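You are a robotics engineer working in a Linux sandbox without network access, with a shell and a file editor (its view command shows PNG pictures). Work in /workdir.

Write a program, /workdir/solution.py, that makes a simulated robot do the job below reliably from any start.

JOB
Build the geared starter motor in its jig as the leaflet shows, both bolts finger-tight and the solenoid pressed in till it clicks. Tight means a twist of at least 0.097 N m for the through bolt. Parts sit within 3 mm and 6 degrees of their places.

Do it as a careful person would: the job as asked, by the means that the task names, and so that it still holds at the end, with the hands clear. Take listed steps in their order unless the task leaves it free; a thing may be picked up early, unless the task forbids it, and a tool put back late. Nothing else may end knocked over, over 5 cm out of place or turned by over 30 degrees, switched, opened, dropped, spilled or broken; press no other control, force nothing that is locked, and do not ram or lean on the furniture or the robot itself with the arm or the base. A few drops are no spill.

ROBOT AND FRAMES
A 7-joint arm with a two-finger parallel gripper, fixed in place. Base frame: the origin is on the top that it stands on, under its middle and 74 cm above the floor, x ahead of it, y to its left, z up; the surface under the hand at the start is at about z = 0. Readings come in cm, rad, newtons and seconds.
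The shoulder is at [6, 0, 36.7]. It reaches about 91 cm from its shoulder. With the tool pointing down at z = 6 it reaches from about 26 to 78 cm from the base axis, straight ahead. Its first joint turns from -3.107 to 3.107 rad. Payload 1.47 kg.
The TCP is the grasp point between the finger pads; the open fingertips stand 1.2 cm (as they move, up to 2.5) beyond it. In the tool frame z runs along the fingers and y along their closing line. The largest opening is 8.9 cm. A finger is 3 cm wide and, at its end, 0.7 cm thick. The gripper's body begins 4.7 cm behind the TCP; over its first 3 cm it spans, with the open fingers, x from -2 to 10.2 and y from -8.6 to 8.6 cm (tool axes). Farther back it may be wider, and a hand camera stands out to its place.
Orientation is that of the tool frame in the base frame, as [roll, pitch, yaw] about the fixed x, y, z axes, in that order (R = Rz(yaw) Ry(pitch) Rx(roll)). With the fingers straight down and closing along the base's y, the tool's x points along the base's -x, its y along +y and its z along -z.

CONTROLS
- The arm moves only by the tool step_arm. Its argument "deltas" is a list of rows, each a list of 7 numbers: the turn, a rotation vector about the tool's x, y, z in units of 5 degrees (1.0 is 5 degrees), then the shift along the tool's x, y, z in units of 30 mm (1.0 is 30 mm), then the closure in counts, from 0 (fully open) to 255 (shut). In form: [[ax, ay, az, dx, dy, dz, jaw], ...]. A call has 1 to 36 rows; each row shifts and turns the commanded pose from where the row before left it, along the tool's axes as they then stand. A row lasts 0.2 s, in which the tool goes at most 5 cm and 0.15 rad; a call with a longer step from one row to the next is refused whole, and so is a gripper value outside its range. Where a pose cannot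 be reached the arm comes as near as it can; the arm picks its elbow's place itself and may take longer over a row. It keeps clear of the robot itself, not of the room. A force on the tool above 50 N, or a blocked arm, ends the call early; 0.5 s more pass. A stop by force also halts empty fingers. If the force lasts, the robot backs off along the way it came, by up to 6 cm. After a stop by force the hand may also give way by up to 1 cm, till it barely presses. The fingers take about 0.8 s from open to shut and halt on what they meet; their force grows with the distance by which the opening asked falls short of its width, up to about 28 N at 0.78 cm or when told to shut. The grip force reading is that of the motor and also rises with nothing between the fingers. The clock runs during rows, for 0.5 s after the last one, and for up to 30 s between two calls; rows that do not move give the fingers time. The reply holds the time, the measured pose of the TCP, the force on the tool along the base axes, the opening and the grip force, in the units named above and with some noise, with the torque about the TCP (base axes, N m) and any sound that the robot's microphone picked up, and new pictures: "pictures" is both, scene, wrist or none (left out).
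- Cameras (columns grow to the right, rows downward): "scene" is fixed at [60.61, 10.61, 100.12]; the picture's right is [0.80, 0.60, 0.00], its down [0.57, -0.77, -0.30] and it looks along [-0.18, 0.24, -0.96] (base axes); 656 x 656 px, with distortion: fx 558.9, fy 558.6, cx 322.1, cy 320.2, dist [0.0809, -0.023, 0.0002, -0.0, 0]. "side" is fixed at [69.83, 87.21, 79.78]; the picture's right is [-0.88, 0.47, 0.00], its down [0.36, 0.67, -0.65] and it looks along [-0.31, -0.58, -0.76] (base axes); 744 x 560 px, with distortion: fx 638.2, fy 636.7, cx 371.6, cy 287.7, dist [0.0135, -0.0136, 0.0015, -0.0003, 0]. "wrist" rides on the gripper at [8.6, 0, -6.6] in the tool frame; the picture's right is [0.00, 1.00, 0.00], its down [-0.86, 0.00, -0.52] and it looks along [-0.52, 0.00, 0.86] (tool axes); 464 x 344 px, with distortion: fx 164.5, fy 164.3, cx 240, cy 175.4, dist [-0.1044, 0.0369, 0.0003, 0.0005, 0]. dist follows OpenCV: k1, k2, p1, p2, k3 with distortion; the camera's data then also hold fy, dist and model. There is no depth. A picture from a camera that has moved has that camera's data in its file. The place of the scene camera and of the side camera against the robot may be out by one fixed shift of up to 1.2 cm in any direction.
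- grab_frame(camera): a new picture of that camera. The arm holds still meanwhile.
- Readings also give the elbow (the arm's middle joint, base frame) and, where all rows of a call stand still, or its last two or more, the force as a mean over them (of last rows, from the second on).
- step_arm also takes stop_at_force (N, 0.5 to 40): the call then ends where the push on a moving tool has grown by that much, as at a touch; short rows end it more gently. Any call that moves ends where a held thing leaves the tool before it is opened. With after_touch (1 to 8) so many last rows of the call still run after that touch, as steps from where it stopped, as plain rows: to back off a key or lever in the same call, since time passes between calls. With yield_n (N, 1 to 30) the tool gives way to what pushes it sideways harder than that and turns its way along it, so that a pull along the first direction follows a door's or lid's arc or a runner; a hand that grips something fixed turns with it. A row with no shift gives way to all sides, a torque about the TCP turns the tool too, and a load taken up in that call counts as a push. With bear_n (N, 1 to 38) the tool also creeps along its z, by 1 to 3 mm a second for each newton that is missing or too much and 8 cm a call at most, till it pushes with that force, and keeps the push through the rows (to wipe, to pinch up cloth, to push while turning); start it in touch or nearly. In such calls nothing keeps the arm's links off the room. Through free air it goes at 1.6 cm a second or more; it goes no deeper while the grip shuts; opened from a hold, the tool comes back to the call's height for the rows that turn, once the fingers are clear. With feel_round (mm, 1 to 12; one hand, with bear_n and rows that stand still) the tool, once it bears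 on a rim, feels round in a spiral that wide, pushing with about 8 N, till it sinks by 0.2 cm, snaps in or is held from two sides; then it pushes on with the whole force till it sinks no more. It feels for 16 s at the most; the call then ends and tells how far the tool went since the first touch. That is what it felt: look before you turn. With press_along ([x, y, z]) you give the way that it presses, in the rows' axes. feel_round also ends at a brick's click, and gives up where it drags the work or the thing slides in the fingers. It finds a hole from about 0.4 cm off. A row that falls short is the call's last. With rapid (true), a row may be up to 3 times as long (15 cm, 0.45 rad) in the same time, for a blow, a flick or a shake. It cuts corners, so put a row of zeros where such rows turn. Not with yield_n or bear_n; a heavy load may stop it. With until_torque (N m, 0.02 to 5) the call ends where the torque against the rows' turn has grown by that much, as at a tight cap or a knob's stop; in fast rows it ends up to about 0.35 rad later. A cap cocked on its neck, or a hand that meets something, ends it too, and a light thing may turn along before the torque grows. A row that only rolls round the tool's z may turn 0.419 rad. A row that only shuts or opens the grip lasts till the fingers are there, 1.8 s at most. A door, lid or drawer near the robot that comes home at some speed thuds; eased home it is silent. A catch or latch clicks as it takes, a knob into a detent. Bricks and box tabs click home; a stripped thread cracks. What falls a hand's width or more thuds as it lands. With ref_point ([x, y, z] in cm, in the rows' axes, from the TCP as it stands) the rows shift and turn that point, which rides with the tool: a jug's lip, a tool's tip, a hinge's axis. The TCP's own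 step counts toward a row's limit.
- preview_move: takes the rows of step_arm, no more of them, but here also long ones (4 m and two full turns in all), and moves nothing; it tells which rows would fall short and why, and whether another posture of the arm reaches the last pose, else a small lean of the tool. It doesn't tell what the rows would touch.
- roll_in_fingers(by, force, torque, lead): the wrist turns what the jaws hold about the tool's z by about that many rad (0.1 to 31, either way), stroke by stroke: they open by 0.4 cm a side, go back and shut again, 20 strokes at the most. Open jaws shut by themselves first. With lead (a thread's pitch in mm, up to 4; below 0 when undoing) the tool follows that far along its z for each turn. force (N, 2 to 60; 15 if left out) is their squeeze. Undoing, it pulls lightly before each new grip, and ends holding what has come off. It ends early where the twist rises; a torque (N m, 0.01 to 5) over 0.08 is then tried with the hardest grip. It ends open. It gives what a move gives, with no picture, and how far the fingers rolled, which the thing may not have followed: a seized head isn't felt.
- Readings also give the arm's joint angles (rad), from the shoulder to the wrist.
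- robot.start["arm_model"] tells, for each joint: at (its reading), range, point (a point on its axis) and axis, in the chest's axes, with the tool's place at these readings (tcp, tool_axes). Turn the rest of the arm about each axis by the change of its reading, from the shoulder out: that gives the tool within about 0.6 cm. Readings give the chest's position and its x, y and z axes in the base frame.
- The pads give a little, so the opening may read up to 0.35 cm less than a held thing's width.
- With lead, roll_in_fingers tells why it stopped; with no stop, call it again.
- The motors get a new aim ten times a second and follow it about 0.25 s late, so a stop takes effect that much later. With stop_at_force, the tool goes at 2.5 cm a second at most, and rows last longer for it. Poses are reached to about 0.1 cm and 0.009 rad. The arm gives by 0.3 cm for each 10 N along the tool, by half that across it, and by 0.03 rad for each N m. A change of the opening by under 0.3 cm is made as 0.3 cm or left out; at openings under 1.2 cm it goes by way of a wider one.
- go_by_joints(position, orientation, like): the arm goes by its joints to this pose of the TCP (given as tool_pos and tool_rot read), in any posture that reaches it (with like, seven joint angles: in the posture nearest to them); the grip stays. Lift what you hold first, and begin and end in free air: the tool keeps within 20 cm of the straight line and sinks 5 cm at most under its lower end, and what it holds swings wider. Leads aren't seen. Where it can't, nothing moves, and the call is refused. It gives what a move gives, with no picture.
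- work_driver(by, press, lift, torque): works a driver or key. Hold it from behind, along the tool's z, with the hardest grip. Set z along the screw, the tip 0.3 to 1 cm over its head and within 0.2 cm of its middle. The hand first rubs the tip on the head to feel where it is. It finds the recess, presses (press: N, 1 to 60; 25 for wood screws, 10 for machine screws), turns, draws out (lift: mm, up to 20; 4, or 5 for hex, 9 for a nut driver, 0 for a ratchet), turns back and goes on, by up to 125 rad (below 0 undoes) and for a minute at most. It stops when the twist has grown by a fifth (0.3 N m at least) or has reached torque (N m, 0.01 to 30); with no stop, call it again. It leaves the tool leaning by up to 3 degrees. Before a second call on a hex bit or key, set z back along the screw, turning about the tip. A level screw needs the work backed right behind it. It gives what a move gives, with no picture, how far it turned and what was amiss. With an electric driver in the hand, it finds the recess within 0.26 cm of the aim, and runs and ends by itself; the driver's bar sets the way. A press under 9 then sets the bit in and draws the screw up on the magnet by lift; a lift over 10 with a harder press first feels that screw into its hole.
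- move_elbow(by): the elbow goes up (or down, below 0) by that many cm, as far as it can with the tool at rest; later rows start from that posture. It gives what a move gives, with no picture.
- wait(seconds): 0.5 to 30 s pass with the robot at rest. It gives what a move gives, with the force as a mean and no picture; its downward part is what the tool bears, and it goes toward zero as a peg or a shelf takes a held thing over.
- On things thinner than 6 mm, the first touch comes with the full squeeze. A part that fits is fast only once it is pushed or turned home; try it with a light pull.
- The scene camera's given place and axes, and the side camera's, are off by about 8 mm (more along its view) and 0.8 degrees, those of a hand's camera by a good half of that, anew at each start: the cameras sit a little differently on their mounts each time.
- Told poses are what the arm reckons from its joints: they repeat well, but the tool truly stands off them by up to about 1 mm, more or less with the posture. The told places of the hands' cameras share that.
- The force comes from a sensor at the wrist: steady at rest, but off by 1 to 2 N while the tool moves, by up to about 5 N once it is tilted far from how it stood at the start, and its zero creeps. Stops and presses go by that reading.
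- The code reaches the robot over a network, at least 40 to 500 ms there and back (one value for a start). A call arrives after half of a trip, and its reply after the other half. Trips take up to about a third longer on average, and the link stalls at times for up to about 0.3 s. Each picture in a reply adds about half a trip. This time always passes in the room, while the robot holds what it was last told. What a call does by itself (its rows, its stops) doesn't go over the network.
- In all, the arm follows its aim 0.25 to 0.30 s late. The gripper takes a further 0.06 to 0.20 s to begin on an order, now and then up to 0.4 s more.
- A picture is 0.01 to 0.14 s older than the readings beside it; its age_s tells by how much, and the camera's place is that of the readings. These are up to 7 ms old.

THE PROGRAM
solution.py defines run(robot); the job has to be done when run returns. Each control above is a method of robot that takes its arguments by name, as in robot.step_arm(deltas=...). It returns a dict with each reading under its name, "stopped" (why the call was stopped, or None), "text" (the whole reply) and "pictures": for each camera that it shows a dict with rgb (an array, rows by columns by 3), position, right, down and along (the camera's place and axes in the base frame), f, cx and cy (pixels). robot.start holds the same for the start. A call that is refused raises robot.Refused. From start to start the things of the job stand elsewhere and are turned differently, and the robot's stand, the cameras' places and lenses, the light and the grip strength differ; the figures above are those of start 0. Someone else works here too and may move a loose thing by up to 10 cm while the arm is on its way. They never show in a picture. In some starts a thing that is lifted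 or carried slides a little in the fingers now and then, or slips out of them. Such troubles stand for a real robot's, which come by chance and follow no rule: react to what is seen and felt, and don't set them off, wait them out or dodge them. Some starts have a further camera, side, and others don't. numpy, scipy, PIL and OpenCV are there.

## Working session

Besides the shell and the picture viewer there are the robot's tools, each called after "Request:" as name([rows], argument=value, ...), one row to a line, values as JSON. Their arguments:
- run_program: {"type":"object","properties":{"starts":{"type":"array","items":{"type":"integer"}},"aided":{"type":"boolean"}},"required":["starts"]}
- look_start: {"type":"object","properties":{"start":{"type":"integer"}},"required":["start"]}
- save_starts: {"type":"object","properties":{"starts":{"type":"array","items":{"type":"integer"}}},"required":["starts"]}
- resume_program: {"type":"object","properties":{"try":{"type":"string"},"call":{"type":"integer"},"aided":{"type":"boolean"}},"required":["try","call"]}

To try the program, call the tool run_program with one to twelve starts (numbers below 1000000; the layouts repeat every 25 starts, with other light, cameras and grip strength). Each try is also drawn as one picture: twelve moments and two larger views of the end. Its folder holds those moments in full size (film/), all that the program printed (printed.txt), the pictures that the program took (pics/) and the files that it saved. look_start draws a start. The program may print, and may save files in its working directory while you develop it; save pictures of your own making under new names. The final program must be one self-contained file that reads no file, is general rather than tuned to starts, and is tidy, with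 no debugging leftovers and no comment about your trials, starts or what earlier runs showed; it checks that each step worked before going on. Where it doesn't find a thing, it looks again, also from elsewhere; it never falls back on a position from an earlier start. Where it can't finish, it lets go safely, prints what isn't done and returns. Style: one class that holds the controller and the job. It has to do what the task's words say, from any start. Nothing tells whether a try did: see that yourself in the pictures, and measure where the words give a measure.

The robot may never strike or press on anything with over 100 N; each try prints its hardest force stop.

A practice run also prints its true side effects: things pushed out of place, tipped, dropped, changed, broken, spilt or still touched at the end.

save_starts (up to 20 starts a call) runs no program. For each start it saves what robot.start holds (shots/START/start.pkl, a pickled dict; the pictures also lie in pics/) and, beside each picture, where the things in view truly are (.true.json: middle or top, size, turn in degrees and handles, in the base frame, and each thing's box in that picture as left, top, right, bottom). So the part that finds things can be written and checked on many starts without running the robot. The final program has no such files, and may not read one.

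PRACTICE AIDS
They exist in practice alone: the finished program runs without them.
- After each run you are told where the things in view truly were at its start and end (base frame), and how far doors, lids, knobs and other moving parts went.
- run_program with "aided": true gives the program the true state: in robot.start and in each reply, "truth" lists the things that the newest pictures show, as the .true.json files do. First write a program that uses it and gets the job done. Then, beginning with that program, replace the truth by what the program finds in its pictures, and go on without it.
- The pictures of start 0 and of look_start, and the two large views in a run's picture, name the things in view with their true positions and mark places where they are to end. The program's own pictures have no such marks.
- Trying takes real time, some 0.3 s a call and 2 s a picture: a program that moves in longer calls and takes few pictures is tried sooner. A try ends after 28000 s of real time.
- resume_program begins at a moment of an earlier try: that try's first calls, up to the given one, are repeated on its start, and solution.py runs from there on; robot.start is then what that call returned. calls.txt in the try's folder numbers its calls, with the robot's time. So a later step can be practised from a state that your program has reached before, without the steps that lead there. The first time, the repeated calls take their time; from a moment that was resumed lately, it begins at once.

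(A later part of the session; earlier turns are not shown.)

```bash
cd /workdir && cat src/1_vision.py
```

```text
"""Builds the geared starter motor in its jig, in the order of the leaflet.

Each thing is modelled as a few coloured prisms. The same models serve to find it in a
picture, to fit its pose to the picture's edges and to keep the hand clear of it.
Lengths are in cm, angles in rad, poses are 4 x 4 matrices in the base frame.
"""
from collections import namedtuple
from contextlib import suppress

import cv2
import numpy as np
from scipy.spatial.transform import Rotation

# ------------------------------------------------------------------------------ poses

UP = np.array([0.0, 0.0, 1.0])


def wrap(angle, period=2 * np.pi):
    return (angle + period / 2) % period - period / 2


def shift(x=0.0, y=0.0, z=0.0):
    pose = np.eye(4)
    pose[:3, 3] = x, y, z
    return pose


def turn(x=0.0, y=0.0, z=0.0):
    pose = np.eye(4)
    pose[:3, :3] = Rotation.from_rotvec([x, y, z]).as_matrix()
    return pose


def turn_about(point, vector):
    return shift(*point) @ turn(*vector) @ shift(*-np.asarray(point))


def inverse(pose):
    return np.linalg.inv(pose)


def apply(pose, points):
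    return np.asarray(points, float) @ pose[:3, :3].T + pose[:3, 3]


def unit(vectors):
    return vectors / np.maximum(np.linalg.norm(vectors, axis=-1, keepdims=True), 1e-9)


def heading(angles):
    return np.stack([np.cos(angles), np.sin(angles), np.zeros_like(angles)], -1)


def swing(a, b):
    """The shortest rotation vector that takes direction a to direction b."""
    axis = np.cross(a, b)
    return unit(axis) * np.arctan2(np.linalg.norm(axis), np.dot(a, b))


def spin_of(pose):
    return Rotation.from_matrix(pose[:3, :3]).as_rotvec()


def between(a, b, share):
    return shift(*share * (b[:3, 3] - a[:3, 3])) @ a @ turn(*share * spin_of(inverse(a) @ b))


def yaw_of(pose):
    return np.arctan2(pose[1, 0], pose[0, 0])


def tilt_of(pose):
    return np.arccos(np.clip(pose[2, 2], -1, 1))


def apart(a, b):
    """The level distance between two poses."""
    return np.linalg.norm(a[:2, 3] - b[:2, 3])


# ----------------------------------------------------------------------------- models

LIGHT, GREY, STEEL, DARK, BLACK, BRASS, OCHRE, COPPER, RUST, BLUE, WOOD = range(11)
BRIGHTNESS = np.array([200, 105, 105, 42, 15, 200, 105, 115, 65, 85, 110])
WALL_COLOUR = {LIGHT: GREY, STEEL: DARK, DARK: BLACK, BLACK: BLACK, BRASS: OCHRE,
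               OCHRE: OCHRE, COPPER: RUST, BLUE: DARK}
FACETS = heading(np.arange(24) * np.pi / 12)

Prism = namedtuple('Prism', 'circles low high top wall holes planes reach centre radius')
Model = namedtuple('Model', 'prisms points tangents')
Thing = namedtuple('Thing', 'model pose')


def prism(circles, low, high, colour, holes=(), wall=None):
    """The convex hull of circles (x, y, r), counterclockwise, between two heights.

    Holes are (x, y, r, depth of the chamfer)."""
    circles = np.array(circles, float)
    sides = np.vstack([FACETS, heading(hull_angles(circles))])
    reach = (sides[:, :2] @ circles[:, :2].T + circles[:, 2]).max(1)
    middle = circles[:, :2].mean(0)
    across = (np.linalg.norm(circles[:, :2] - middle, axis=1) + circles[:, 2]).max()
    return Prism(circles, low, high, colour, WALL_COLOUR[colour] if wall is None else wall,
                 holes, np.vstack([UP, -UP, sides]), np.r_[high, -low, reach],
                 np.r_[middle, (low + high) / 2], np.hypot(across, (high - low) / 2))


def disc(radius, low, high, colour, bore=0.0, chamfer=0.0, at=(0, 0), wall=None):
    holes = [(*at, bore, chamfer)] if bore else ()
    return prism([(*at, radius)], low, high, colour, holes, wall)


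def box(x0, x1, y0, y1, low, high, colour, holes=()):
    return prism([(x0, y0, 0), (x1, y0, 0), (x1, y1, 0), (x0, y1, 0)], low, high, colour, holes)


def hull_angles(circles):
    """Directions of the outward normals of the straight sides of a hull of circles."""
    if len(circles) == 1:
        return np.zeros(0)
    step = np.roll(circles, -1, 0) - circles
    return np.arctan2(step[:, 1], step[:, 0]) - np.arccos(-step[:, 2] / np.hypot(*step[:, :2].T))


def outline(circles, height):
    """Rows of (point, tangent) round a hull of circles."""
    def fractions(length):
        count = int(np.ceil(min(length / 0.12, 8 * np.sqrt(length))))
        return (np.arange(count) + 0.5) / max(count, 1)

    def row(circle, angle):
        x, y, r = circle
        c, s = np.cos(angle), np.sin(angle)
        return x + r * c, y + r * s, height, -s, c, 0

    circles = np.asarray(circles, float)
    if len(circles) == 1:
        return [row(circles[0], 2 * np.pi * f) for f in fractions(2 * np.pi * circles[0, 2])]
    rows, angles = [], hull_angles(circles)
    for i, (a, b) in enumerate(zip(circles, np.roll(circles, -1, 0))):
        arc = (angles[i] - angles[i - 1]) % (2 * np.pi)
        rows += [row(a, angles[i - 1] + arc * f) for f in fractions(arc * a[2] / 2)]
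        rows += [row(a + (b - a) * f, angles[i]) for f in fractions(np.hypot(*(b - a)[:2]) / 2)]
    return rows


def model(*prisms):
    rows = []
    for p in prisms:
        rows += outline(p.circles, p.high) + outline(p.circles, p.low)
        for x, y, r, chamfer in p.holes:
            rows += outline([(x, y, r)], p.high - chamfer) + outline([(x, y, r)], p.low + chamfer)
    rows = np.array(rows)
    return Model(prisms, rows[:, :3], rows[:, 3:])


def height_of(shape):
    return shape.points[:, 2].max()


def middle_of(thing):
    return apply(thing.pose, height_of(thing.model) / 2 * UP)


PINS = 1.35 * heading(np.radians([90, 210, 330]))
BOLT_SPAN = 4.0
SOCKET_Y = -5.6
DECK = 6.0

JIG = model(
    prism([(BOLT_SPAN, 0, 1.0), (0, 0, 3.5), (-BOLT_SPAN, 0, 1.0), (0, SOCKET_Y, 2.3)],
          4.4, DECK, LIGHT,
          [(0, 0, 1.485, 0.23), (0, SOCKET_Y, 0.94, 0.24),
           (BOLT_SPAN, 0, 0.335, 0.25), (-BOLT_SPAN, 0, 0.335, 0.25)]),
    box(-7.82, 7.82, -11.0, 7.45, 0, 0.6, BLUE),
    *[disc(0.8, 0.6, 0.85, LIGHT, at=(x, y), wall=LIGHT)
      for x in (-6.8, 6.8) for y in (-9.97, 6.42)])
SHAFT = model(
    disc(1.1, 0, 2.0, STEEL), disc(1.4, 2.0, 5.3, STEEL), disc(2.18, 5.3, 5.97, STEEL),
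    *[disc(0.24, 5.97, 6.95, LIGHT, at=pin[:2], wall=DARK) for pin in PINS])
PLANET = model(disc(0.82, 0, 1.0, BRASS, 0.27, 0.02))
RING = model(disc(2.7, 0, 2.35, LIGHT, 2.22))
SHIELD = model(disc(2.7, 0, 0.4, LIGHT, 0.53), disc(1.16, 0.4, 1.4, LIGHT, 0.53, 0.2))
ARMATURE = model(
    disc(0.5, 0, 2.9, STEEL), disc(2.0, 2.9, 6.3, STEEL), disc(1.7, 6.3, 6.8, COPPER),
    disc(1.1, 6.8, 8.5, COPPER), disc(0.4, 8.5, 9.72, LIGHT))
CASING = model(
    disc(3.1, 0, 6.78, DARK, 2.75), disc(3.1, 6.78, 7.41, DARK, 2.75, wall=LIGHT),
    disc(3.1, 7.41, 8.2, DARK, 2.75), disc(2.75, 4.0, 7.62, DARK, 2.09))
BRUSH_PLATE = model(
    disc(3.08, 0, 0.3, COPPER, 1.16),
    box(1.4, 2.4, -0.6, 0.6, 0.3, 1.3, BRASS), box(-2.4, -1.4, -0.6, 0.6, 0.3, 1.3, BRASS),
    box(-0.6, 0.6, 1.4, 2.4, 0.3, 1.3, BRASS), box(-0.6, 0.6, -2.4, -1.4, 0.3, 1.3, BRASS))
COVER = model(
    disc(3.1, 0, 1.5, LIGHT, 2.75),
    prism([(BOLT_SPAN, 0, 0.9), (0, 0, 3.1), (-BOLT_SPAN, 0, 0.9), (0, 0, 3.1)], 1.5, 2.1, LIGHT,
          [(BOLT_SPAN, 0, 0.35, 0.13), (-BOLT_SPAN, 0, 0.35, 0.13)]),
    disc(1.17, 2.1, 3.2, LIGHT))
BOLT = model(
    disc(0.3, 0, 11.45, BRASS), disc(0.75, 11.45, 11.6, BRASS),
    prism(0.68 * heading(np.arange(6) * np.pi / 3), 11.6, 12.6, BRASS))
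SOLENOID = model(
    disc(0.9, 0, 1.5, STEEL), disc(2.0, 1.5, 5.45, BRASS), disc(1.9, 5.45, 6.4, DARK),
    *[disc(r, low, high, COPPER, at=(x, 0))
      for x in (-1, 1) for r, low, high in ((0.5, 6.4, 6.85), (0.28, 6.85, 7.58))])

# The racks are given in the jig's frame, the robot's stand in the base frame.
RACKS = model(box(13.9, 20.1, -13.6, 8.6, 0, 5.6, OCHRE), box(24.9, 28.1, -6.1, 4.1, 0, 5.6, OCHRE))
STAND = model(box(-13.5, 14.3, -13.5, 21.5, 5.0, 10.2, DARK), disc(12.0, 0, 5.0, DARK),
              disc(6.0, 10.2, 30.0, LIGHT, at=(6, 0)))
LEAFLET = model(box(-21, 21, 0.3, 29.7, -0.1, 0, LIGHT))
LEAFLET_SLOPE = np.radians(63)


def fingertip(opening):
    """How far the fingertips stand beyond the TCP; the fingers swing on 5.5 cm links."""
    return np.sqrt(5.5 ** 2 - (opening / 2 - 0.89) ** 2) - 3.0


def hand_prisms(opening):
    """The fingers, knuckles and palm in the tool frame."""
    tip, half = fingertip(opening), opening / 2
    prisms = [box(-2, 2, -5, 5, -7.7, -4.7, LIGHT)]
    for inner, outer, low, high in ((0, 0.75, 3.7, 0), (0.2, 2.2, 5.0, 3.7), (0.2, 4.1, 8.5, 5.0)):
        for side in (-1, 1):
            y0, y1 = sorted((side * (half + inner), side * (half + outer)))
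            prisms.append(box(-1.55, 1.55, y0, y1, tip - low, tip - high, BLACK))
    return prisms


def hand_points(opening):
    """Points on the outside of the hand, its camera and the wrist, in the tool frame."""
    behind = [box(-3.8, 3.8, -5.2, 5.2, -15, -7.7, LIGHT), disc(4.8, -29, -15, LIGHT),
              box(3.8, 11.0, -2.2, 2.2, -12, -5.6, BLACK), box(-6.3, -2, -2.3, 2.3, -13, -7.7, BLACK)]
    points = []
    for p in hand_prisms(opening) + behind:
        stride, rise = (1, 0.7) if p.high > 0 else (3, 2.5)
        for height in np.linspace(p.low, p.high, 2 + int((p.high - p.low) / rise)):
            points += [row[:3] for row in outline(p.circles, height)[::stride]]
            points += [(x, y, height) for x, y, _ in p.circles]
    return np.array(points)


def clearance(points, things, limit=3.0):
    """The least distance from the points to the things, up to a limit; negative inside."""
    least = limit
    for shape, pose in things:
        local = apply(inverse(pose), points)
        for p in shape.prisms:
            near = local[np.linalg.norm(local - p.centre, axis=1) < p.radius + limit]
            if len(near):
                least = min(least, (near @ p.planes.T - p.reach).max(1).min())
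    return least


def cast(things, origin, rays, grow=0.0):
    """Distance and colour of what each unit ray meets first; inf and WOOD for none."""
    depth, colour = np.full(len(rays), np.inf), np.full(len(rays), WOOD)
    for shape, pose in things:
        eye, local = apply(inverse(pose), origin), rays @ pose[:3, :3]
        for p in shape.prisms:
            towards = p.centre - eye
            index = np.flatnonzero(towards @ towards - (local @ towards) ** 2
                                   < (p.radius + 2 * abs(grow)) ** 2)
            if not len(index):
                continue
            d = local[index]
            rate = d @ p.planes.T + 1e-12
            t = (p.reach + grow - p.planes @ eye) / rate
            entries = np.where(rate < 0, t, -np.inf)
            enter, leave = entries.max(1), np.where(rate > 0, t, np.inf).min(1)
            on_end = entries.argmax(1) < 2
            for x, y, r, _ in p.holes:
                offset = eye[:2] - (x, y)
                inside = np.linalg.norm(offset + enter[:, None] * d[:, :2], axis=1) < r - grow
                a, b = (d[:, :2] ** 2).sum(1) + 1e-12, d[:, :2] @ offset
                root = np.sqrt(np.maximum(b * b - a * (offset @ offset - (r - grow) ** 2), 0))
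                enter = np.where(inside, (root - b) / a, enter)
                on_end &= ~inside
            hit = (enter < leave) & (enter > 0) & (enter < depth[index])
            depth[index[hit]] = enter[hit]
            colour[index[hit]] = np.where(on_end[hit] & (abs(pose[2, 2]) > 0.5), p.top, p.wall)
    return depth, colour


# ----------------------------------------------------------------------------- vision

View = namedtuple('View', 'pose focal centre dist image maps hand')
Match = namedtuple('Match', 'points found normals polarity expected')
Fit = namedtuple('Fit', 'pose score')


def colour_maps(image):
    """For each model colour, how well each pixel agrees with it (0 to 1)."""
    def ramp(value, zero, one):
        return np.clip((value - zero) / (one - zero), 0, 1)

    red, green, blue = cv2.split(cv2.GaussianBlur(image, (0, 0), 0.6))
    a, b = np.log((red + 10) / (green + 10)), np.log((blue + 10) / (green + 10))
    warmth, yellow = a - b, -a - b
    neutral = ramp(warmth, 0.30, 0.20) * ramp(warmth, -0.24, -0.14)
    black = ramp(np.maximum(red, blue), 70, 45)
    brass = ramp(yellow, 0.13, 0.26)
    copper = ramp(a, 0.33, 0.43) * ramp(yellow, 0.25, 0.1)
    maps = {LIGHT: neutral * ramp(green, 100, 145), GREY: neutral * ramp(green, 25, 55),
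            STEEL: neutral * ramp(green, 35, 55) * ramp(green, 180, 150),
            DARK: np.maximum(black, neutral * ramp(green, 130, 90)), BLACK: black,
            BRASS: brass * ramp(green, 90, 130), OCHRE: brass, COPPER: copper, RUST: copper,
            BLUE: ramp(warmth, -0.06, -0.16)}
    return [maps[colour].astype(np.float32) for colour in range(WOOD)]


def make_view(picture, mount=np.eye(4), hand=()):
    """A picture with its camera's pose, corrected by the error of the mount."""
    pose = shift(*picture['position'])
    axes = np.array([picture['right'], picture['down'], picture['along']]).T
    pose[:3, :3] = Rotation.from_matrix(axes).as_matrix()
    image = np.asarray(picture['rgb'], np.float32)
    return View(pose @ mount, np.array([picture['f'], picture.get('fy', picture['f'])]),
                np.array([picture['cx'], picture['cy']]), picture.get('dist', np.zeros(5)),
                image, colour_maps(image), list(hand))


def project(view, points):
    local = (points - view.pose[:3, 3]) @ view.pose[:3, :3]
    depth = np.maximum(local[..., 2], 0.1)
    x, y = np.clip(local[..., 0] / depth, -1.9, 1.9), np.clip(local[..., 1] / depth, -1.9, 1.9)
    k1, k2, p1, p2, k3 = view.dist
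    limit = 1.5 * np.sum((view.centre / view.focal) ** 2)
    r2 = np.minimum(x * x + y * y, limit)
    gain = 1 + r2 * (k1 + r2 * (k2 + r2 * k3))
    bent = np.stack([x * gain + 2 * p1 * x * y + p2 * (r2 + 2 * x * x),
                     y * gain + 2 * p2 * x * y + p1 * (r2 + 2 * y * y)], -1)
    return bent * view.focal + view.centre


def in_picture(view, pixels, margin=3):
    size = np.array(view.image.shape[1::-1])
    return ((pixels > margin) & (pixels < size - 1 - margin)).all(-1)


def sample(image, pixels, method=cv2.INTER_LINEAR):
    return cv2.remap(image, pixels.astype(np.float32), None, method,
                     borderMode=cv2.BORDER_REPLICATE)


def colour_search(view, shape, poses, radius, others=(), count=1):
    """Slides a drawing of the model, in each of the poses, over a level square.

    Returns the best fits by colour; what the hand or other things hide counts as unknown."""
    eye = view.pose[:3, 3]
    middle = apply(poses[0], (shape.points.min(0) + shape.points.max(0)) / 2)
    size = np.ptp(shape.points, axis=0).max()
    cell = max(1.2 * np.linalg.norm(middle - eye) / view.focal[0], size / 50)
    halo = int(np.ceil(max(0.5, size / 20) / cell))
    rays = np.vstack([apply(pose, shape.points[::3]) for pose in poses]) - eye
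    if rays[:, 2].max() > -1:
        return []
    shadow = eye + rays * ((middle[2] - eye[2]) / rays[:, 2:])
    half = int(np.abs(shadow - middle).max() / cell) + halo + 2
    steps = int(radius / cell)
    if half > 150:
        return []
    line = np.arange(-half - steps, half + steps + 1) * cell
    plane = middle + np.stack([*np.meshgrid(line, line), np.zeros((len(line),) * 2)], -1)
    pixels, rays = project(view, plane), unit(plane - eye)
    cover = cast([*others, *view.hand], eye, rays.reshape(-1, 3), 0.1)[0].reshape(plane.shape[:2])
    seen = in_picture(view, pixels, 0) & (cover > np.linalg.norm(plane - eye, axis=-1))
    if not seen.any():
        return []
    ground = [np.where(seen, sample(m, pixels), np.float32(0.35)) for m in view.maps]
    inner = rays[steps:len(line) - steps, steps:len(line) - steps]
    scores = []
    for pose in poses:
        drawing = cast([Thing(shape, pose)], eye, inner.reshape(-1, 3))[1].reshape(inner.shape[:2])
        areas = np.bincount(drawing.ravel(), minlength=WOOD + 1)[:WOOD]
        weights = areas ** 0.7 * np.where(np.arange(WOOD) == GREY, 0.4, 1)
        weights /= max(weights.sum(), 1e-9)
        body = (drawing != WOOD).astype(np.float32)
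        rim = cv2.dilate(body, np.ones((2 * halo + 1,) * 2)) - body
        score = np.zeros((2 * steps + 1,) * 2, np.float32)
        for colour in np.flatnonzero(areas):
            kernel = (drawing == colour) / areas[colour] - 0.6 * rim / max(rim.sum(), 1)
            score += weights[colour] * cv2.matchTemplate(ground[colour], kernel.astype(np.float32),
                                                         cv2.TM_CCORR)
        scores.append(score)
    best, which = np.max(scores, 0), np.argmax(scores, 0)
    fits = []
    for _ in range(count):
        row, column = np.unravel_index(best.argmax(), best.shape)
        move = shift((column - steps) * cell, (row - steps) * cell)
        fits.append(Fit(move @ poses[which[row, column]], float(best[row, column])))
        cv2.circle(best, (int(column), int(row)), int(min(size, 4) / cell), -1, -1)
    return fits


def share_in_view(view, thing, others):
    """How much of a thing lies in the picture with nothing else before it."""
    points, eye = apply(thing.pose, thing.model.points[::3]), view.pose[:3, 3]
    cover = cast([*others, *view.hand], eye, unit(points - eye), 0.3)[0]
    return np.mean(in_picture(view, project(view, points)) & (cover > np.linalg.norm(points - eye, axis=1)))


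def visible_edges(view, thing, others):
    """The model's edge points that the view shows, their normals in the picture, and
    whether the picture should get darker (1), lighter (-1) or just change (0) along them."""
    shape, pose = thing
    eye = view.pose[:3, 3]
    local_eye = apply(inverse(pose), eye)
    points, tangents = [shape.points], [shape.tangents]
    for p in shape.prisms:
        x, y, r = p.circles[0]
        away = np.hypot(local_eye[0] - x, local_eye[1] - y)
        if len(p.circles) == 1 and away > r + 1:
            angles = (np.arctan2(local_eye[1] - y, local_eye[0] - x)
                      + np.array([-1, 1]) * np.arccos(r / away))
            for height in np.arange(p.low + 0.4, p.high - 0.25, 0.4):
                points.append(r * heading(angles) + (x, y, height))
                tangents.append([UP, UP])
    points, tangents = apply(pose, np.vstack(points)), np.vstack(tangents) @ pose[:3, :3].T
    distance, rays = np.linalg.norm(points - eye, axis=1), unit(points - eye)
    keep = in_picture(view, project(view, points))
    keep &= cast([thing], eye, rays, -0.04)[0] > distance - 0.4
    keep &= cast([*others, *view.hand], eye, rays, 0.15)[0] > distance
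    keep &= points[:, 2] > 0.17
    points, tangents, rays = points[keep], tangents[keep], rays[keep]
    sideways = unit(np.cross(rays, tangents)) * 0.1
    before, after = (cast([thing, *others], eye, unit(points + s * sideways - eye))[1]
                     for s in (-1, 1))
    pixels = project(view, points)
    normals = unit(project(view, points + 0.01 * tangents) - pixels)[:, ::-1] * (1, -1)
    normals *= np.sign(((project(view, points + sideways) - pixels) * normals).sum(1))[:, None]
    contrast = np.log(BRIGHTNESS[before] / BRIGHTNESS[after])
    polarity = np.where(np.abs(contrast) > 0.5, np.sign(contrast), 0)
    for p in shape.prisms:
        for x, y, r, chamfer in p.holes:
            if chamfer > 0.05:
                outward = points - apply(pose, (x, y, p.high - chamfer))
                on_hole = np.linalg.norm(outward, axis=1) < r + 0.001
                polarity[on_hole] = -np.sign((outward * sideways).sum(1))[on_hole]
    keep = (before != after) | (polarity != 0)
    return points[keep], normals[keep], polarity[keep]


def edge_strength(difference, polarity):
    size = np.sqrt((difference ** 2).mean(-1))
    return size * (difference.sum(-1) * polarity >= 0)


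def edge_scan(view, thing, others, moves):
    """The pose, out of the given moves of the thing, whose outline lies best on edges."""
    points, normals, polarity = visible_edges(view, thing, others)
    if len(points) < 6:
        return thing.pose
    pixels = project(view, np.array([apply(move, points) for move in moves]))
    strength = edge_strength(sample(view.image, pixels - normals)
                             - sample(view.image, pixels + normals), polarity)
    return moves[(strength / (strength + 25)).sum(1).argmax()] @ thing.pose


def match_edges(view, thing, others, span):
    """Looks for each visible model edge within span pixels along its normal."""
    points, normals, polarity = visible_edges(view, thing, others)
    if not len(points):
        return Match(points, normals, normals, polarity, 0)
    offsets = np.arange(-span - 0.75, span + 0.76, 0.25)
    pixels = project(view, points)
    profile = sample(view.image, pixels[:, None] + offsets[:, None] * normals[:, None],
                     cv2.INTER_CUBIC)
    strength = edge_strength(profile[:, :-6] - profile[:, 6:], polarity[:, None])
    left, middle, right = strength[:, :-2], strength[:, 1:-1], strength[:, 2:]
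    offsets = offsets[4:-4]
    peaks = middle * ((middle >= left) & (middle >= right))
    at = np.arange(len(points)), (peaks * np.exp(-(offsets / span) ** 2)).argmax(1)
    bend = np.minimum(left[at] - 2 * middle[at] + right[at], -1e-6)
    offset = offsets[at[1]] + 0.125 * np.clip((left[at] - right[at]) / bend, -1, 1)
    ok = peaks[at] > 8
    found = pixels + offset[:, None] * normals
    return Match(points[ok], found[ok], normals[ok], polarity[ok], len(points))


def misfit(view, match, move, bloom):
    """Pixels from the moved model edges to the found ones; bright areas bloom a little."""
    error = project(view, apply(move, match.points)) - match.found
    return (error * match.normals).sum(1) + bloom * match.polarity


def robust_solve(residuals, x, sigmas, scale):
    """Gauss-Newton steps with Cauchy weights and a prior round zero; sigma 0 fixes a value."""
    x, free = x.copy(), np.flatnonzero(sigmas)
    prior = 1 / sigmas[free] ** 2
    base = residuals(x)
    jacobian = np.stack([(residuals(x + 1e-4 * np.eye(len(x))[i]) - base) / 1e-4 for i in free], 1)
    step = np.zeros(len(free))
    for _ in range(5):
        weights = 1 / (scale ** 2 + (base + jacobian @ step) ** 2) / 4
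        step = -np.linalg.solve((jacobian.T * weights) @ jacobian + np.diag(prior),
                                (jacobian.T * weights) @ base + prior * x[free])
    x[free] += step
    return x


def fit_pose(views, thing, others, sigmas, spans=(3, 2, 1.5, 1.5), frame=None):
    """Fits a pose to the edges in the views. Sigmas tell how far it may be off, along and
    about the axes of the frame. The score is the share of its visible edges that are there."""
    if frame is None:
        frame = shift(*middle_of(thing))

    def move(x):
        return frame @ shift(*x[:3]) @ turn(*x[3:6]) @ inverse(frame)

    x, score = np.zeros(7), 0.0
    for span in spans:
        moved, back = Thing(thing.model, move(x) @ thing.pose), inverse(move(x))
        matches = [match_edges(view, moved, others, span) for view in views]
        if sum(len(match.points) for match in matches) < 8:
            return Fit(thing.pose, 0.0)

        def residuals(y):
            return np.concatenate([misfit(view, match, move(y) @ back, y[6])
                                   for view, match in zip(views, matches)])

        x = robust_solve(residuals, x, np.r_[sigmas, 0.1], span / 4)
        score = np.sum(np.abs(residuals(x)) < 0.9) / sum(match.expected for match in matches)
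    return Fit(move(x) @ thing.pose, float(score))


def scan_level(view, thing, others, radius):
    """Edge scan over level shifts."""
    pixel = np.linalg.norm(thing.pose[:3, 3] - view.pose[:3, 3]) / view.focal[0]
    line = np.linspace(-radius, radius, 2 * min(int(radius / pixel) + 1, 12) + 1)
    return edge_scan(view, thing, others, [shift(x, y) for x in line for y in line])


def scan_yaw(view, thing, others, period):
    """The turn of a thing about its own axis that puts most of its edges on edges."""
    def strength(pose):
        points, normals, polarity = visible_edges(view, Thing(thing.model, pose), others)
        if not len(points):
            return 0.0
        pixels = project(view, points)[None]
        value = edge_strength(sample(view.image, pixels - normals)
                              - sample(view.image, pixels + normals), polarity)
        return np.mean(value / (value + 25))

    return max((thing.pose @ turn(z=a) for a in np.arange(0, period, 0.09)), key=strength)


def calibrate(views, jig, others):
    """The error of the hand camera's mount and the jig's pose, from views of the jig.

    Each view comes with the jig's pose as it appears in that view alone."""
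    def mount(x):
        return shift(*x[:3]) @ turn(*x[3:6])

    def place(x):
        return shift(*x[6:8]) @ jig @ turn(z=x[8])

    def corrected(view, x):
        return view._replace(pose=view.pose @ mount(x))

    x = np.zeros(10)
    sigmas = np.array([0.6, 0.6, 0.6, 0.012, 0.012, 0.012, 3, 3, 0.1, 0.2])
    matches = [(match_edges(view, Thing(JIG, seen), others, 2), seen) for view, seen in views]
    for span in (8, 3, 2, 1.5, 1.5):
        def residuals(y):
            return np.concatenate([misfit(corrected(view, y), match, place(y) @ inverse(seen), y[9])
                                   for (view, _), (match, seen) in zip(views, matches)])

        x = robust_solve(residuals, x, sigmas, span / 4)
        error = np.median(np.abs(residuals(x)))
        matches = [(match_edges(corrected(view, x), Thing(JIG, place(x)), others, min(span, 3)),
                    place(x)) for view, _ in views]
    return mount(x), place(x), error
```

```bash
cd /workdir && sed -n 1,400p src/2_job.py
```

```text
# -------------------------------------------------------------------------------- arm

SHOULDER = np.array([6.0, 0.0, 36.7])
CAMERA = np.array([8.6, 0.0, -6.6])
WIDEST = 8.88
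ROLL_LIMIT = 2.7


def azimuth(point):
    return np.arctan2(point[1] - SHOULDER[1], point[0] - SHOULDER[0])


def jaw_for(opening):
    return int(np.clip(round((WIDEST - opening) / 0.03497), 0, 255))


def pointing_down(point, yaw, lean=0.0):
    """A tool pose with its x along yaw, leaning about the fingers' closing line."""
    return shift(*point) @ turn(z=yaw) @ turn(x=np.pi) @ turn(y=lean)


def polar(tool):
    """Azimuth, radius and height of the tool round the first joint, its yaw and its lean."""
    point = tool[:3, 3]
    local = turn(z=-azimuth(point)) @ tool
    lean = swing(-UP, local[:3, 2])
    return np.r_[azimuth(point), np.linalg.norm(point[:2] - SHOULDER[:2]), point[2],
                 yaw_of(turn(*-lean) @ local), lean]


def from_polar(values):
    return (shift(*SHOULDER[:2]) @ turn(z=values[0]) @ shift(values[1], 0, values[2])
            @ turn(*values[4:]) @ pointing_down((0, 0, 0), values[3]))


def wrist_of(tool):
    inward = unit(apply(inverse(tool), SHOULDER) * (1, 1, 0))
    return apply(tool, 7.6 * inward - 24.7 * UP)


def roll_of(tool):
    """How far the last joint is turned from its middle, with the elbow up."""
    x, y, _ = apply(inverse(tool), SHOULDER)
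    return max(abs(np.arctan2(y, -x)), abs(polar(tool)[3]))


def reachable(tool):
    return 14.0 < np.linalg.norm(wrist_of(tool) - SHOULDER) < 64.3 and roll_of(tool) < ROLL_LIMIT


def roll_cost(tool):
    roll = roll_of(tool)
    return 0.1 * roll + max(roll - 1.9, 0)


def raised(pose, by):
    return shift(z=by) @ pose


# -------------------------------------------------------------------------------- job

# folds: the turns by which a part is the same in its place (0: round)
# width, flats: its width between the fingers, and the directions in which they may close
# tips, offset: the fingertips' height over its foot, and its place along the fingers' width
# seat, lead: the height of its foot in the jig, and from how far over that it is guided
Part = namedtuple('Part', 'name model folds width flats tips offset seat lead')
SQUARE, HEXAGON = np.arange(4) * np.pi / 2, np.arange(6) * np.pi / 3
PARTS = {part.name: part for part in (
    Part('drive shaft', SHAFT, 3, 4.3, None, 5.25, 0.0, 1.0, 5.0),
    *[Part(f'planet gear {n}', PLANET, 0, 1.6, None, 0.2, 0.7, 7.0, 1.0) for n in (1, 2, 3)],
    Part('ring gear', RING, 0, 5.35, None, 0.7, 0.0, DECK, 2.0),
    Part('gear shield', SHIELD, 0, 2.2, None, 0.58, 0.0, 8.1, 0.3),
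    Part('armature', ARMATURE, 0, 2.2, None, 7.0, 0.0, 7.0, 2.5),
    Part('field casing', CASING, 0, 6.2, None, 5.8, 0.0, DECK, 10.8),
    Part('brush plate', BRUSH_PLATE, 4, 4.8, SQUARE, 0.48, 0.0, 14.2, 2.6),
    Part('end cover', COVER, 2, 2.2, None, 2.25, 0.0, 14.5, 2.3),
    *[Part(f'through bolt {n}', BOLT, 0, 1.2, HEXAGON, 11.75, 0.0, 5.6, 11.0) for n in (1, 2)],
    Part('solenoid', SOLENOID, 2, 4.0, None, 4.0, -0.4, 4.8, 1.2))}
BOLTS = [PARTS['through bolt 1'], PARTS['through bolt 2']]
ON_BENCH = [PARTS[name] for name in ('end cover', 'brush plate', 'gear shield', 'field casing',
                                     'ring gear', 'drive shaft', 'planet gear 3')]
IN_RACKS = [(ARMATURE, (16.96, 5.32, 2.7)), (SOLENOID, (16.96, -10.28, 4.1)),
            (BOLT, (26.46, 2.22, 0.0)), (BOLT, (26.46, -4.18, 0.0))]
CARRY_HEIGHT = 9.8
THREAD_LENGTH = 0.6
PITCH_MM = 1.0
TIGHT_TORQUE = 0.17
PROBES = [(0, 0, 0), *(0.09 * heading(SQUARE + 0.4)), *(0.2 * heading(HEXAGON))]

Sighting = namedtuple('Sighting', 'model pose score')


def period_of(part):
    """The turn after which a part looks the same; 0 if it is round."""
    count = part.folds or (0 if part.flats is None else len(part.flats))
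    return 2 * np.pi / count if count else 0.0


class Trouble(Exception):
    """A step did not work."""


class StarterBuilder:
    """Moves the arm, keeps track of the things on the bench and does the job."""

    def __init__(self, robot):
        self.robot = robot
        self.jaw = 0
        self.mount = np.eye(4)
        self.jig = None
        self.fixed = [Thing(STAND, np.eye(4))]
        self.loose = []
        self.built = {}
        self.held = self.in_hand = self.taken_from = None
        self.clicked = False
        self.note(robot.start)

    # ---- moving

    def note(self, reply, aim=None):
        """Takes in a reply. Rows count from the pose last asked for, which the arm only meets
        to within its joints' steps, so that pose is kept up from the rows and the readings."""
        self.reply = reply
        self.tool = shift(*reply['tool_pos'])
        self.tool[:3, :3] = Rotation.from_euler('xyz', reply['tool_rot']).as_matrix()
        self.opening = reply['grip_width']
        self.clicked |= any(sound in str(reply.get('heard')) for sound in ('snap', 'click'))
        if aim is None or np.linalg.norm(self.tool[:3, 3] - aim[:3, 3]) > 0.25:
            self.aim, self.free_moves = self.tool, 0
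        elif aim is not self.aim:
            self.free_moves += 1
            self.aim = between(aim, self.tool, max(1 / self.free_moves, 0.25))
        return reply

    def still(self, count=1, **options):
        reply = self.robot.step_arm(deltas=[[0, 0, 0, 0, 0, 0, self.jaw]] * count, **options)
        return self.note(reply, None if 'bear_n' in options else self.aim)

    def follow(self, path, speed=18.0, **options):
        """Goes through the poses in straight lines. Returns whether it got to the end."""
        poses = [self.aim]
        for pose in path:
            last = poses[-1]
            count = int(max(np.linalg.norm(pose[:3, 3] - last[:3, 3]) / (0.2 * speed),
                            np.linalg.norm(spin_of(inverse(last) @ pose)) / 0.14)) + 1
            poses += [between(last, pose, (i + 1) / count) for i in range(count)]
        while len(poses) > 1:
            leg, poses = [self.aim] + poses[1:37], poses[36:]
            steps = [inverse(a) @ b for a, b in zip(leg, leg[1:])]
            rows = [[*(np.degrees(spin_of(step)) / 5).tolist(), *(step[:3, 3] / 3).tolist(), self.jaw]
                    for step in steps]
            reply = self.robot.step_arm(deltas=rows, **options)
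            self.note(reply, None if reply['stopped'] else leg[-1])
            if reply['stopped'] or 'out of reach' in reply['text']:
                return False
        return True

    def travel(self, goal):
        """Goes to a pose over everything that is known to stand on the bench."""
        start, end = polar(self.tool), polar(goal)
        change = end - start
        length = np.hypot(change[0] * max(start[1], end[1]), change[1])
        spin = abs(change[0] + change[3]) + np.linalg.norm(change[4:])
        path = []
        if length > 0.6 or spin > 0.08:
            points, things = self.moving_points(), self.things('held')
            path = [from_polar(values) for values in
                    np.linspace(start, end, int(max(length / 3, spin / 0.13)) + 2)]
            heights = np.array([self.free_height(pose, points, things) for pose in path])
            heights = np.max([heights, np.r_[heights[1:], 0], np.r_[0, heights[:-1]]], 0)
            heights = np.maximum(heights, np.linspace(start[2], end[2], len(path)))
            heights = np.minimum(np.maximum.accumulate(heights),
                                 np.maximum.accumulate(heights[::-1])[::-1])
            path = [raised(pose, height - pose[2, 3]) for pose, height in zip(path, heights)]
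        path.append(goal)
        for leg in np.array_split(path, len(path) // 20 + 1):
            if not self.follow(leg):
                raise Trouble('the arm was stopped on its way')
            self.keep_elbow_up()

    def keep_elbow_up(self):
        along = unit(wrist_of(self.tool) - SHOULDER)
        aside, elbow = unit(np.cross(UP, along)), self.reply['elbow'] - SHOULDER
        if abs(np.arctan2(elbow @ aside, elbow @ np.cross(along, aside))) > 0.4:
            with suppress(self.robot.Refused):
                self.note(self.robot.move_elbow(by=30), self.aim.copy())

    @staticmethod
    def free_height(tool, points, things):
        points = apply(tool, points)
        lift = CARRY_HEIGHT - points[:, 2].min()
        while tool[2, 3] + lift < 40 and clearance(points + lift * UP, things, 1.6) < 1.5:
            lift += 1.0
        return tool[2, 3] + lift

    def moving_points(self):
        points = hand_points(self.opening)
        if self.held:
            points = np.vstack([points, apply(self.in_hand, self.held.model.points[::2])])
        return points

    def grip(self, opening):
        self.jaw = jaw_for(opening)
        self.still(2)

    def unwind(self):
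        """Takes up the plain posture, high over the jig."""
        angle = float(azimuth(self.jig[:3, 3]))
        pose = from_polar([angle, 39, 34, 0, 0, 0, 0])
        self.travel(pose)
        with suppress(self.robot.Refused):
            self.note(self.robot.go_by_joints(
                position=pose[:3, 3].tolist(), like=[angle, 0, 0, 2.2, 0, 1, 0],
                orientation=Rotation.from_matrix(pose[:3, :3]).as_euler('xyz').tolist()))

    # ---- seeing

    def things(self, *but):
        """Everything known on the bench and in the hand, but for those named or given."""
        things = {name: Thing(PARTS[name].model, self.jig @ pose) for name, pose in self.built.items()}
        if self.jig is not None:
            things['jig'] = Thing(JIG, self.jig)
        if self.held:
            things['held'] = Thing(self.held.model, self.tool @ self.in_hand)
        names = [item for item in but if isinstance(item, str)]
        return (self.fixed + [thing for name, thing in things.items() if name not in names]
                + [Thing(*seen[:2]) for seen in self.loose if all(seen is not item for item in but)])

    def forget(self, sighting):
        self.loose = [seen for seen in self.loose if seen is not sighting]

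    def look(self):
        picture = self.still(pictures='wrist')['pictures']['wrist']
        fingers = Thing(Model(hand_prisms(self.opening), None, None), self.tool)
        return make_view(picture, self.mount, [fingers])

    def overview(self, camera='scene'):
        return make_view(self.robot.grab_frame(camera=camera)['pictures'][camera])

    @staticmethod
    def spot_jig(view, poses, radius):
        best = Fit(None, 0.6)
        end_for_end = turn_about(JIG.prisms[1].centre, np.pi * UP)
        for rough in colour_search(view, JIG, poses, radius, count=2):
            for pose in (rough.pose, rough.pose @ end_for_end):
                pose = scan_level(view, Thing(JIG, pose), [], 1.0)
                fit = fit_pose([view], Thing(JIG, pose), [], [2, 2, 2, 0, 0, 0.2], (6, 4, 3, 2, 1.5, 1.5))
                if rough.score > 0.4 and fit.score > best.score:
                    best = fit
        return best.pose

    def find_jig(self):
        """Finds the jig with the scene camera, swinging the arm aside if it is in the way."""
        self.follow([raised(self.tool, max(0, 36 - self.tool[2, 3]))])
        poses = [shift(30, 0) @ turn(z=a) @ shift(0, 1.8) for a in np.arange(36) * np.pi / 18]
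        for angle in (None, -0.9, 0.9, 0.0):
            if angle is not None:
                self.travel(from_polar([angle, 28, 38, 0, 0, 0, 0]))
            self.jig = self.spot_jig(self.overview(), poses, 65)
            if self.jig is not None:
                self.jig[2, 3] = 0
                return
        raise Trouble('the jig was not found')

    def calibrate_hand_camera(self):
        """Looks at the jig from all round to learn how the hand's camera sits on its mount."""
        def over_jig(yaw, height, back):
            yaw += azimuth(self.jig[:3, 3])
            return pointing_down(apply(self.jig, (0, -2, height)) - back * heading(yaw), yaw)

        self.unwind()
        self.park()
        view = self.aligned_overview()
        self.fixed[1:] = [Thing(RACKS, self.jig), self.find_leaflet(view)]
        self.loose = [Sighting(shape, self.jig @ shift(*place), 0.9) for shape, place in IN_RACKS]
        self.survey(view)
        views, points = [], hand_points(self.opening)
        for yaw, height, back in ((2.1, 22, 2), (2.1, 13, 5), (0.7, 13, 0), (0, 22, 6),
                                  (-0.7, 13, 5), (-2.1, 13, 0), (-2.1, 22, 6)):
            pose = over_jig(yaw, height, back)
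            while pose[2, 3] < 36 and clearance(apply(pose, points), self.things(), 4.0) < 3.5:
                pose = raised(pose, 1.0)
            self.travel(pose)
            view = self.look()
            seen = self.spot_jig(view, [self.jig], 5)
            if seen is not None:
                views.append((view, seen))
        if len(views) < 4:
            raise Trouble('the hand camera does not see the jig')
        self.mount, jig, error = calibrate(views, self.jig, [])
        if error > 0.6:
            raise Trouble('the views of the jig do not agree')
        correction = jig @ inverse(self.jig)
        self.jig = jig
        self.outward = azimuth(jig[:3, 3]) - yaw_of(jig)
        self.loose = [seen._replace(pose=correction @ seen.pose) for seen in self.loose]
        self.fixed[1:] = [Thing(shape, correction @ pose) for shape, pose in self.fixed[1:]]

    def park(self, aside=0.0):
        """Draws the arm back out of the scene camera's view of the bench."""
        self.travel(from_polar([azimuth(self.jig[:3, 3]) + aside, 24, 38, 0, 0, 0, 0]))

    def aligned_overview(self, camera='scene'):
        """A picture from a fixed camera, whose place is corrected by where it shows the jig."""
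        view = self.overview(camera)
        seen = self.spot_jig(view, [self.jig], 5)
        return view if seen is None else view._replace(pose=self.jig @ inverse(seen) @ view.pose)

    def find_leaflet(self, view):
        poses = [self.jig @ shift(0, 16) @ turn(z=a) @ turn(x=LEAFLET_SLOPE)
                 for a in np.radians(np.arange(-24, 25, 4))]
        pose = colour_search(view, LEAFLET, poses, 18)[0].pose
        line = np.arange(-2, 2.1, 0.25)
        turns = [turn_about(pose[:3, 3], (0, 0, a)) for a in np.arange(-0.16, 0.16, 0.01)]
        moves = [shift(x, y) @ spin for spin in turns for x in line for y in line]
        return Thing(LEAFLET, edge_scan(view, Thing(LEAFLET, pose), [], moves))

    @staticmethod
    def candidates(view, part, pose, radius, others, count):
        """Places round a pose where the view seems to show the part, the likeliest first."""
        period = period_of(part)
        poses = [pose @ turn(z=a) for a in np.arange(0, max(period, 0.1), 0.27)]
        found = []
        for rough in colour_search(view, part.model, poses, radius, others, count):
            if rough.score < 0.35:
                continue
            near = scan_level(view, Thing(part.model, rough.pose), others, 0.4)
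            if period:
                near = scan_yaw(view, Thing(part.model, near), others, period)
            fit = fit_pose([view], Thing(part.model, near), others,
                           [1, 1, 0.02, 0, 0, 0.3 * bool(period)], (2.5, 1.5, 1.5))
            if fit.score > (0.62 if view.hand else 0.5) and fit.score * rough.score > 0.3:
                found.append(Sighting(part.model, raised(fit.pose, pose[2, 3] - fit.pose[2, 3]),
                                      fit.score * rough.score + bool(view.hand)))
        return sorted(found, key=lambda seen: -seen.score)

    def survey(self, view, centres=None):
        """Notes the parts that a view shows standing on the bench and that are not known yet."""
        if centres is None:
            centres = [apply(self.jig, (x, y, 0)) for x in (-32, -10, 12, 34) for y in (-16, 6)]
        for part in ON_BENCH:
            count = sum(other.model is part.model and other.name not in self.built
                        for other in PARTS.values())
            known = [seen for seen in self.loose if seen.model is part.model]
            others = self.things(*known)
            found = [seen for x, y, _ in centres if count for seen in
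                     self.candidates(view, part, shift(x, y), 11.5, others, count + 1)]
            for seen in sorted(found, key=lambda seen: -seen.score):
                foot = seen.pose[None, :3, 3] + 0.2 * UP
                if count and clearance(foot, others) > 0.3:
                    others.append(Thing(*seen[:2]))
                    count -= 1
                    if all(apart(seen.pose, old.pose) > 1.5 for old in known):
                        self.loose.append(seen)

    def confirm(self, view, part, old):
        """Renews a sighting from near by, or drops it if the part is not there."""
        self.forget(old)
        thing, others, period = Thing(*old[:2]), self.things(), period_of(part)
        if self.stands_free(old):
            self.loose += self.candidates(view, part, old.pose, 2.5, others, 1)
            return
        thing = thing._replace(pose=scan_level(view, thing, others, 0.2))
        if part.flats is not None:
            thing = thing._replace(pose=scan_yaw(view, thing, others, period))
        fit = fit_pose([view], thing, others, [0.1, 0.1, 0.02, 0, 0, 0.1 * bool(period)])
        if fit.score > 0.35:
            self.loose.append(Sighting(part.model, fit.pose, 1 + fit.score))

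    @staticmethod
    def stands_free(seen):
        return any(part.model is seen.model for part in ON_BENCH) and seen.pose[2, 3] < 0.2

    def review(self, view, centre):
        """Brings what is known of the loose parts round a place up to date."""
        for old in sorted(self.loose, key=lambda seen: -height_of(seen.model)):
            if (self.stands_free(old) and 1 < apart(old.pose, centre) < 14
                    and share_in_view(view, Thing(*old[:2]), self.things(old)) > 0.7):
                self.confirm(view, next(part for part in ON_BENCH if part.model is old.model), old)
        self.survey(view, [centre[:3, 3]])

    def see_jig(self, view):
        """Takes the jig's pose as it appears from the arm's present posture."""
        fit = fit_pose([view], Thing(JIG, self.jig), self.things('jig'), [0.2, 0.2, 0.2, 0, 0, 0.01])
        if fit.score < 0.5:
            raise Trouble('the jig is not seen in its place')
        self.jig = fit.pose

    def see_built(self, view, part):
        """The pose of a part that is in the jig, in the jig's frame."""
        thing = Thing(part.model, self.jig @ self.built[part.name])
        others = self.things(part.name)
        if part.model is BOLT:
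            thing = Thing(BOLT, scan_yaw(view, thing, others, period_of(part)))
        fit = fit_pose([view], thing, others, [0.1, 0.1, 0.2, 0.02, 0.02, 0.1 * bool(period_of(part))],
                       (4, 3, 2, 1.5, 1.5))
        return Fit(inverse(self.jig) @ fit.pose, fit.score)
```

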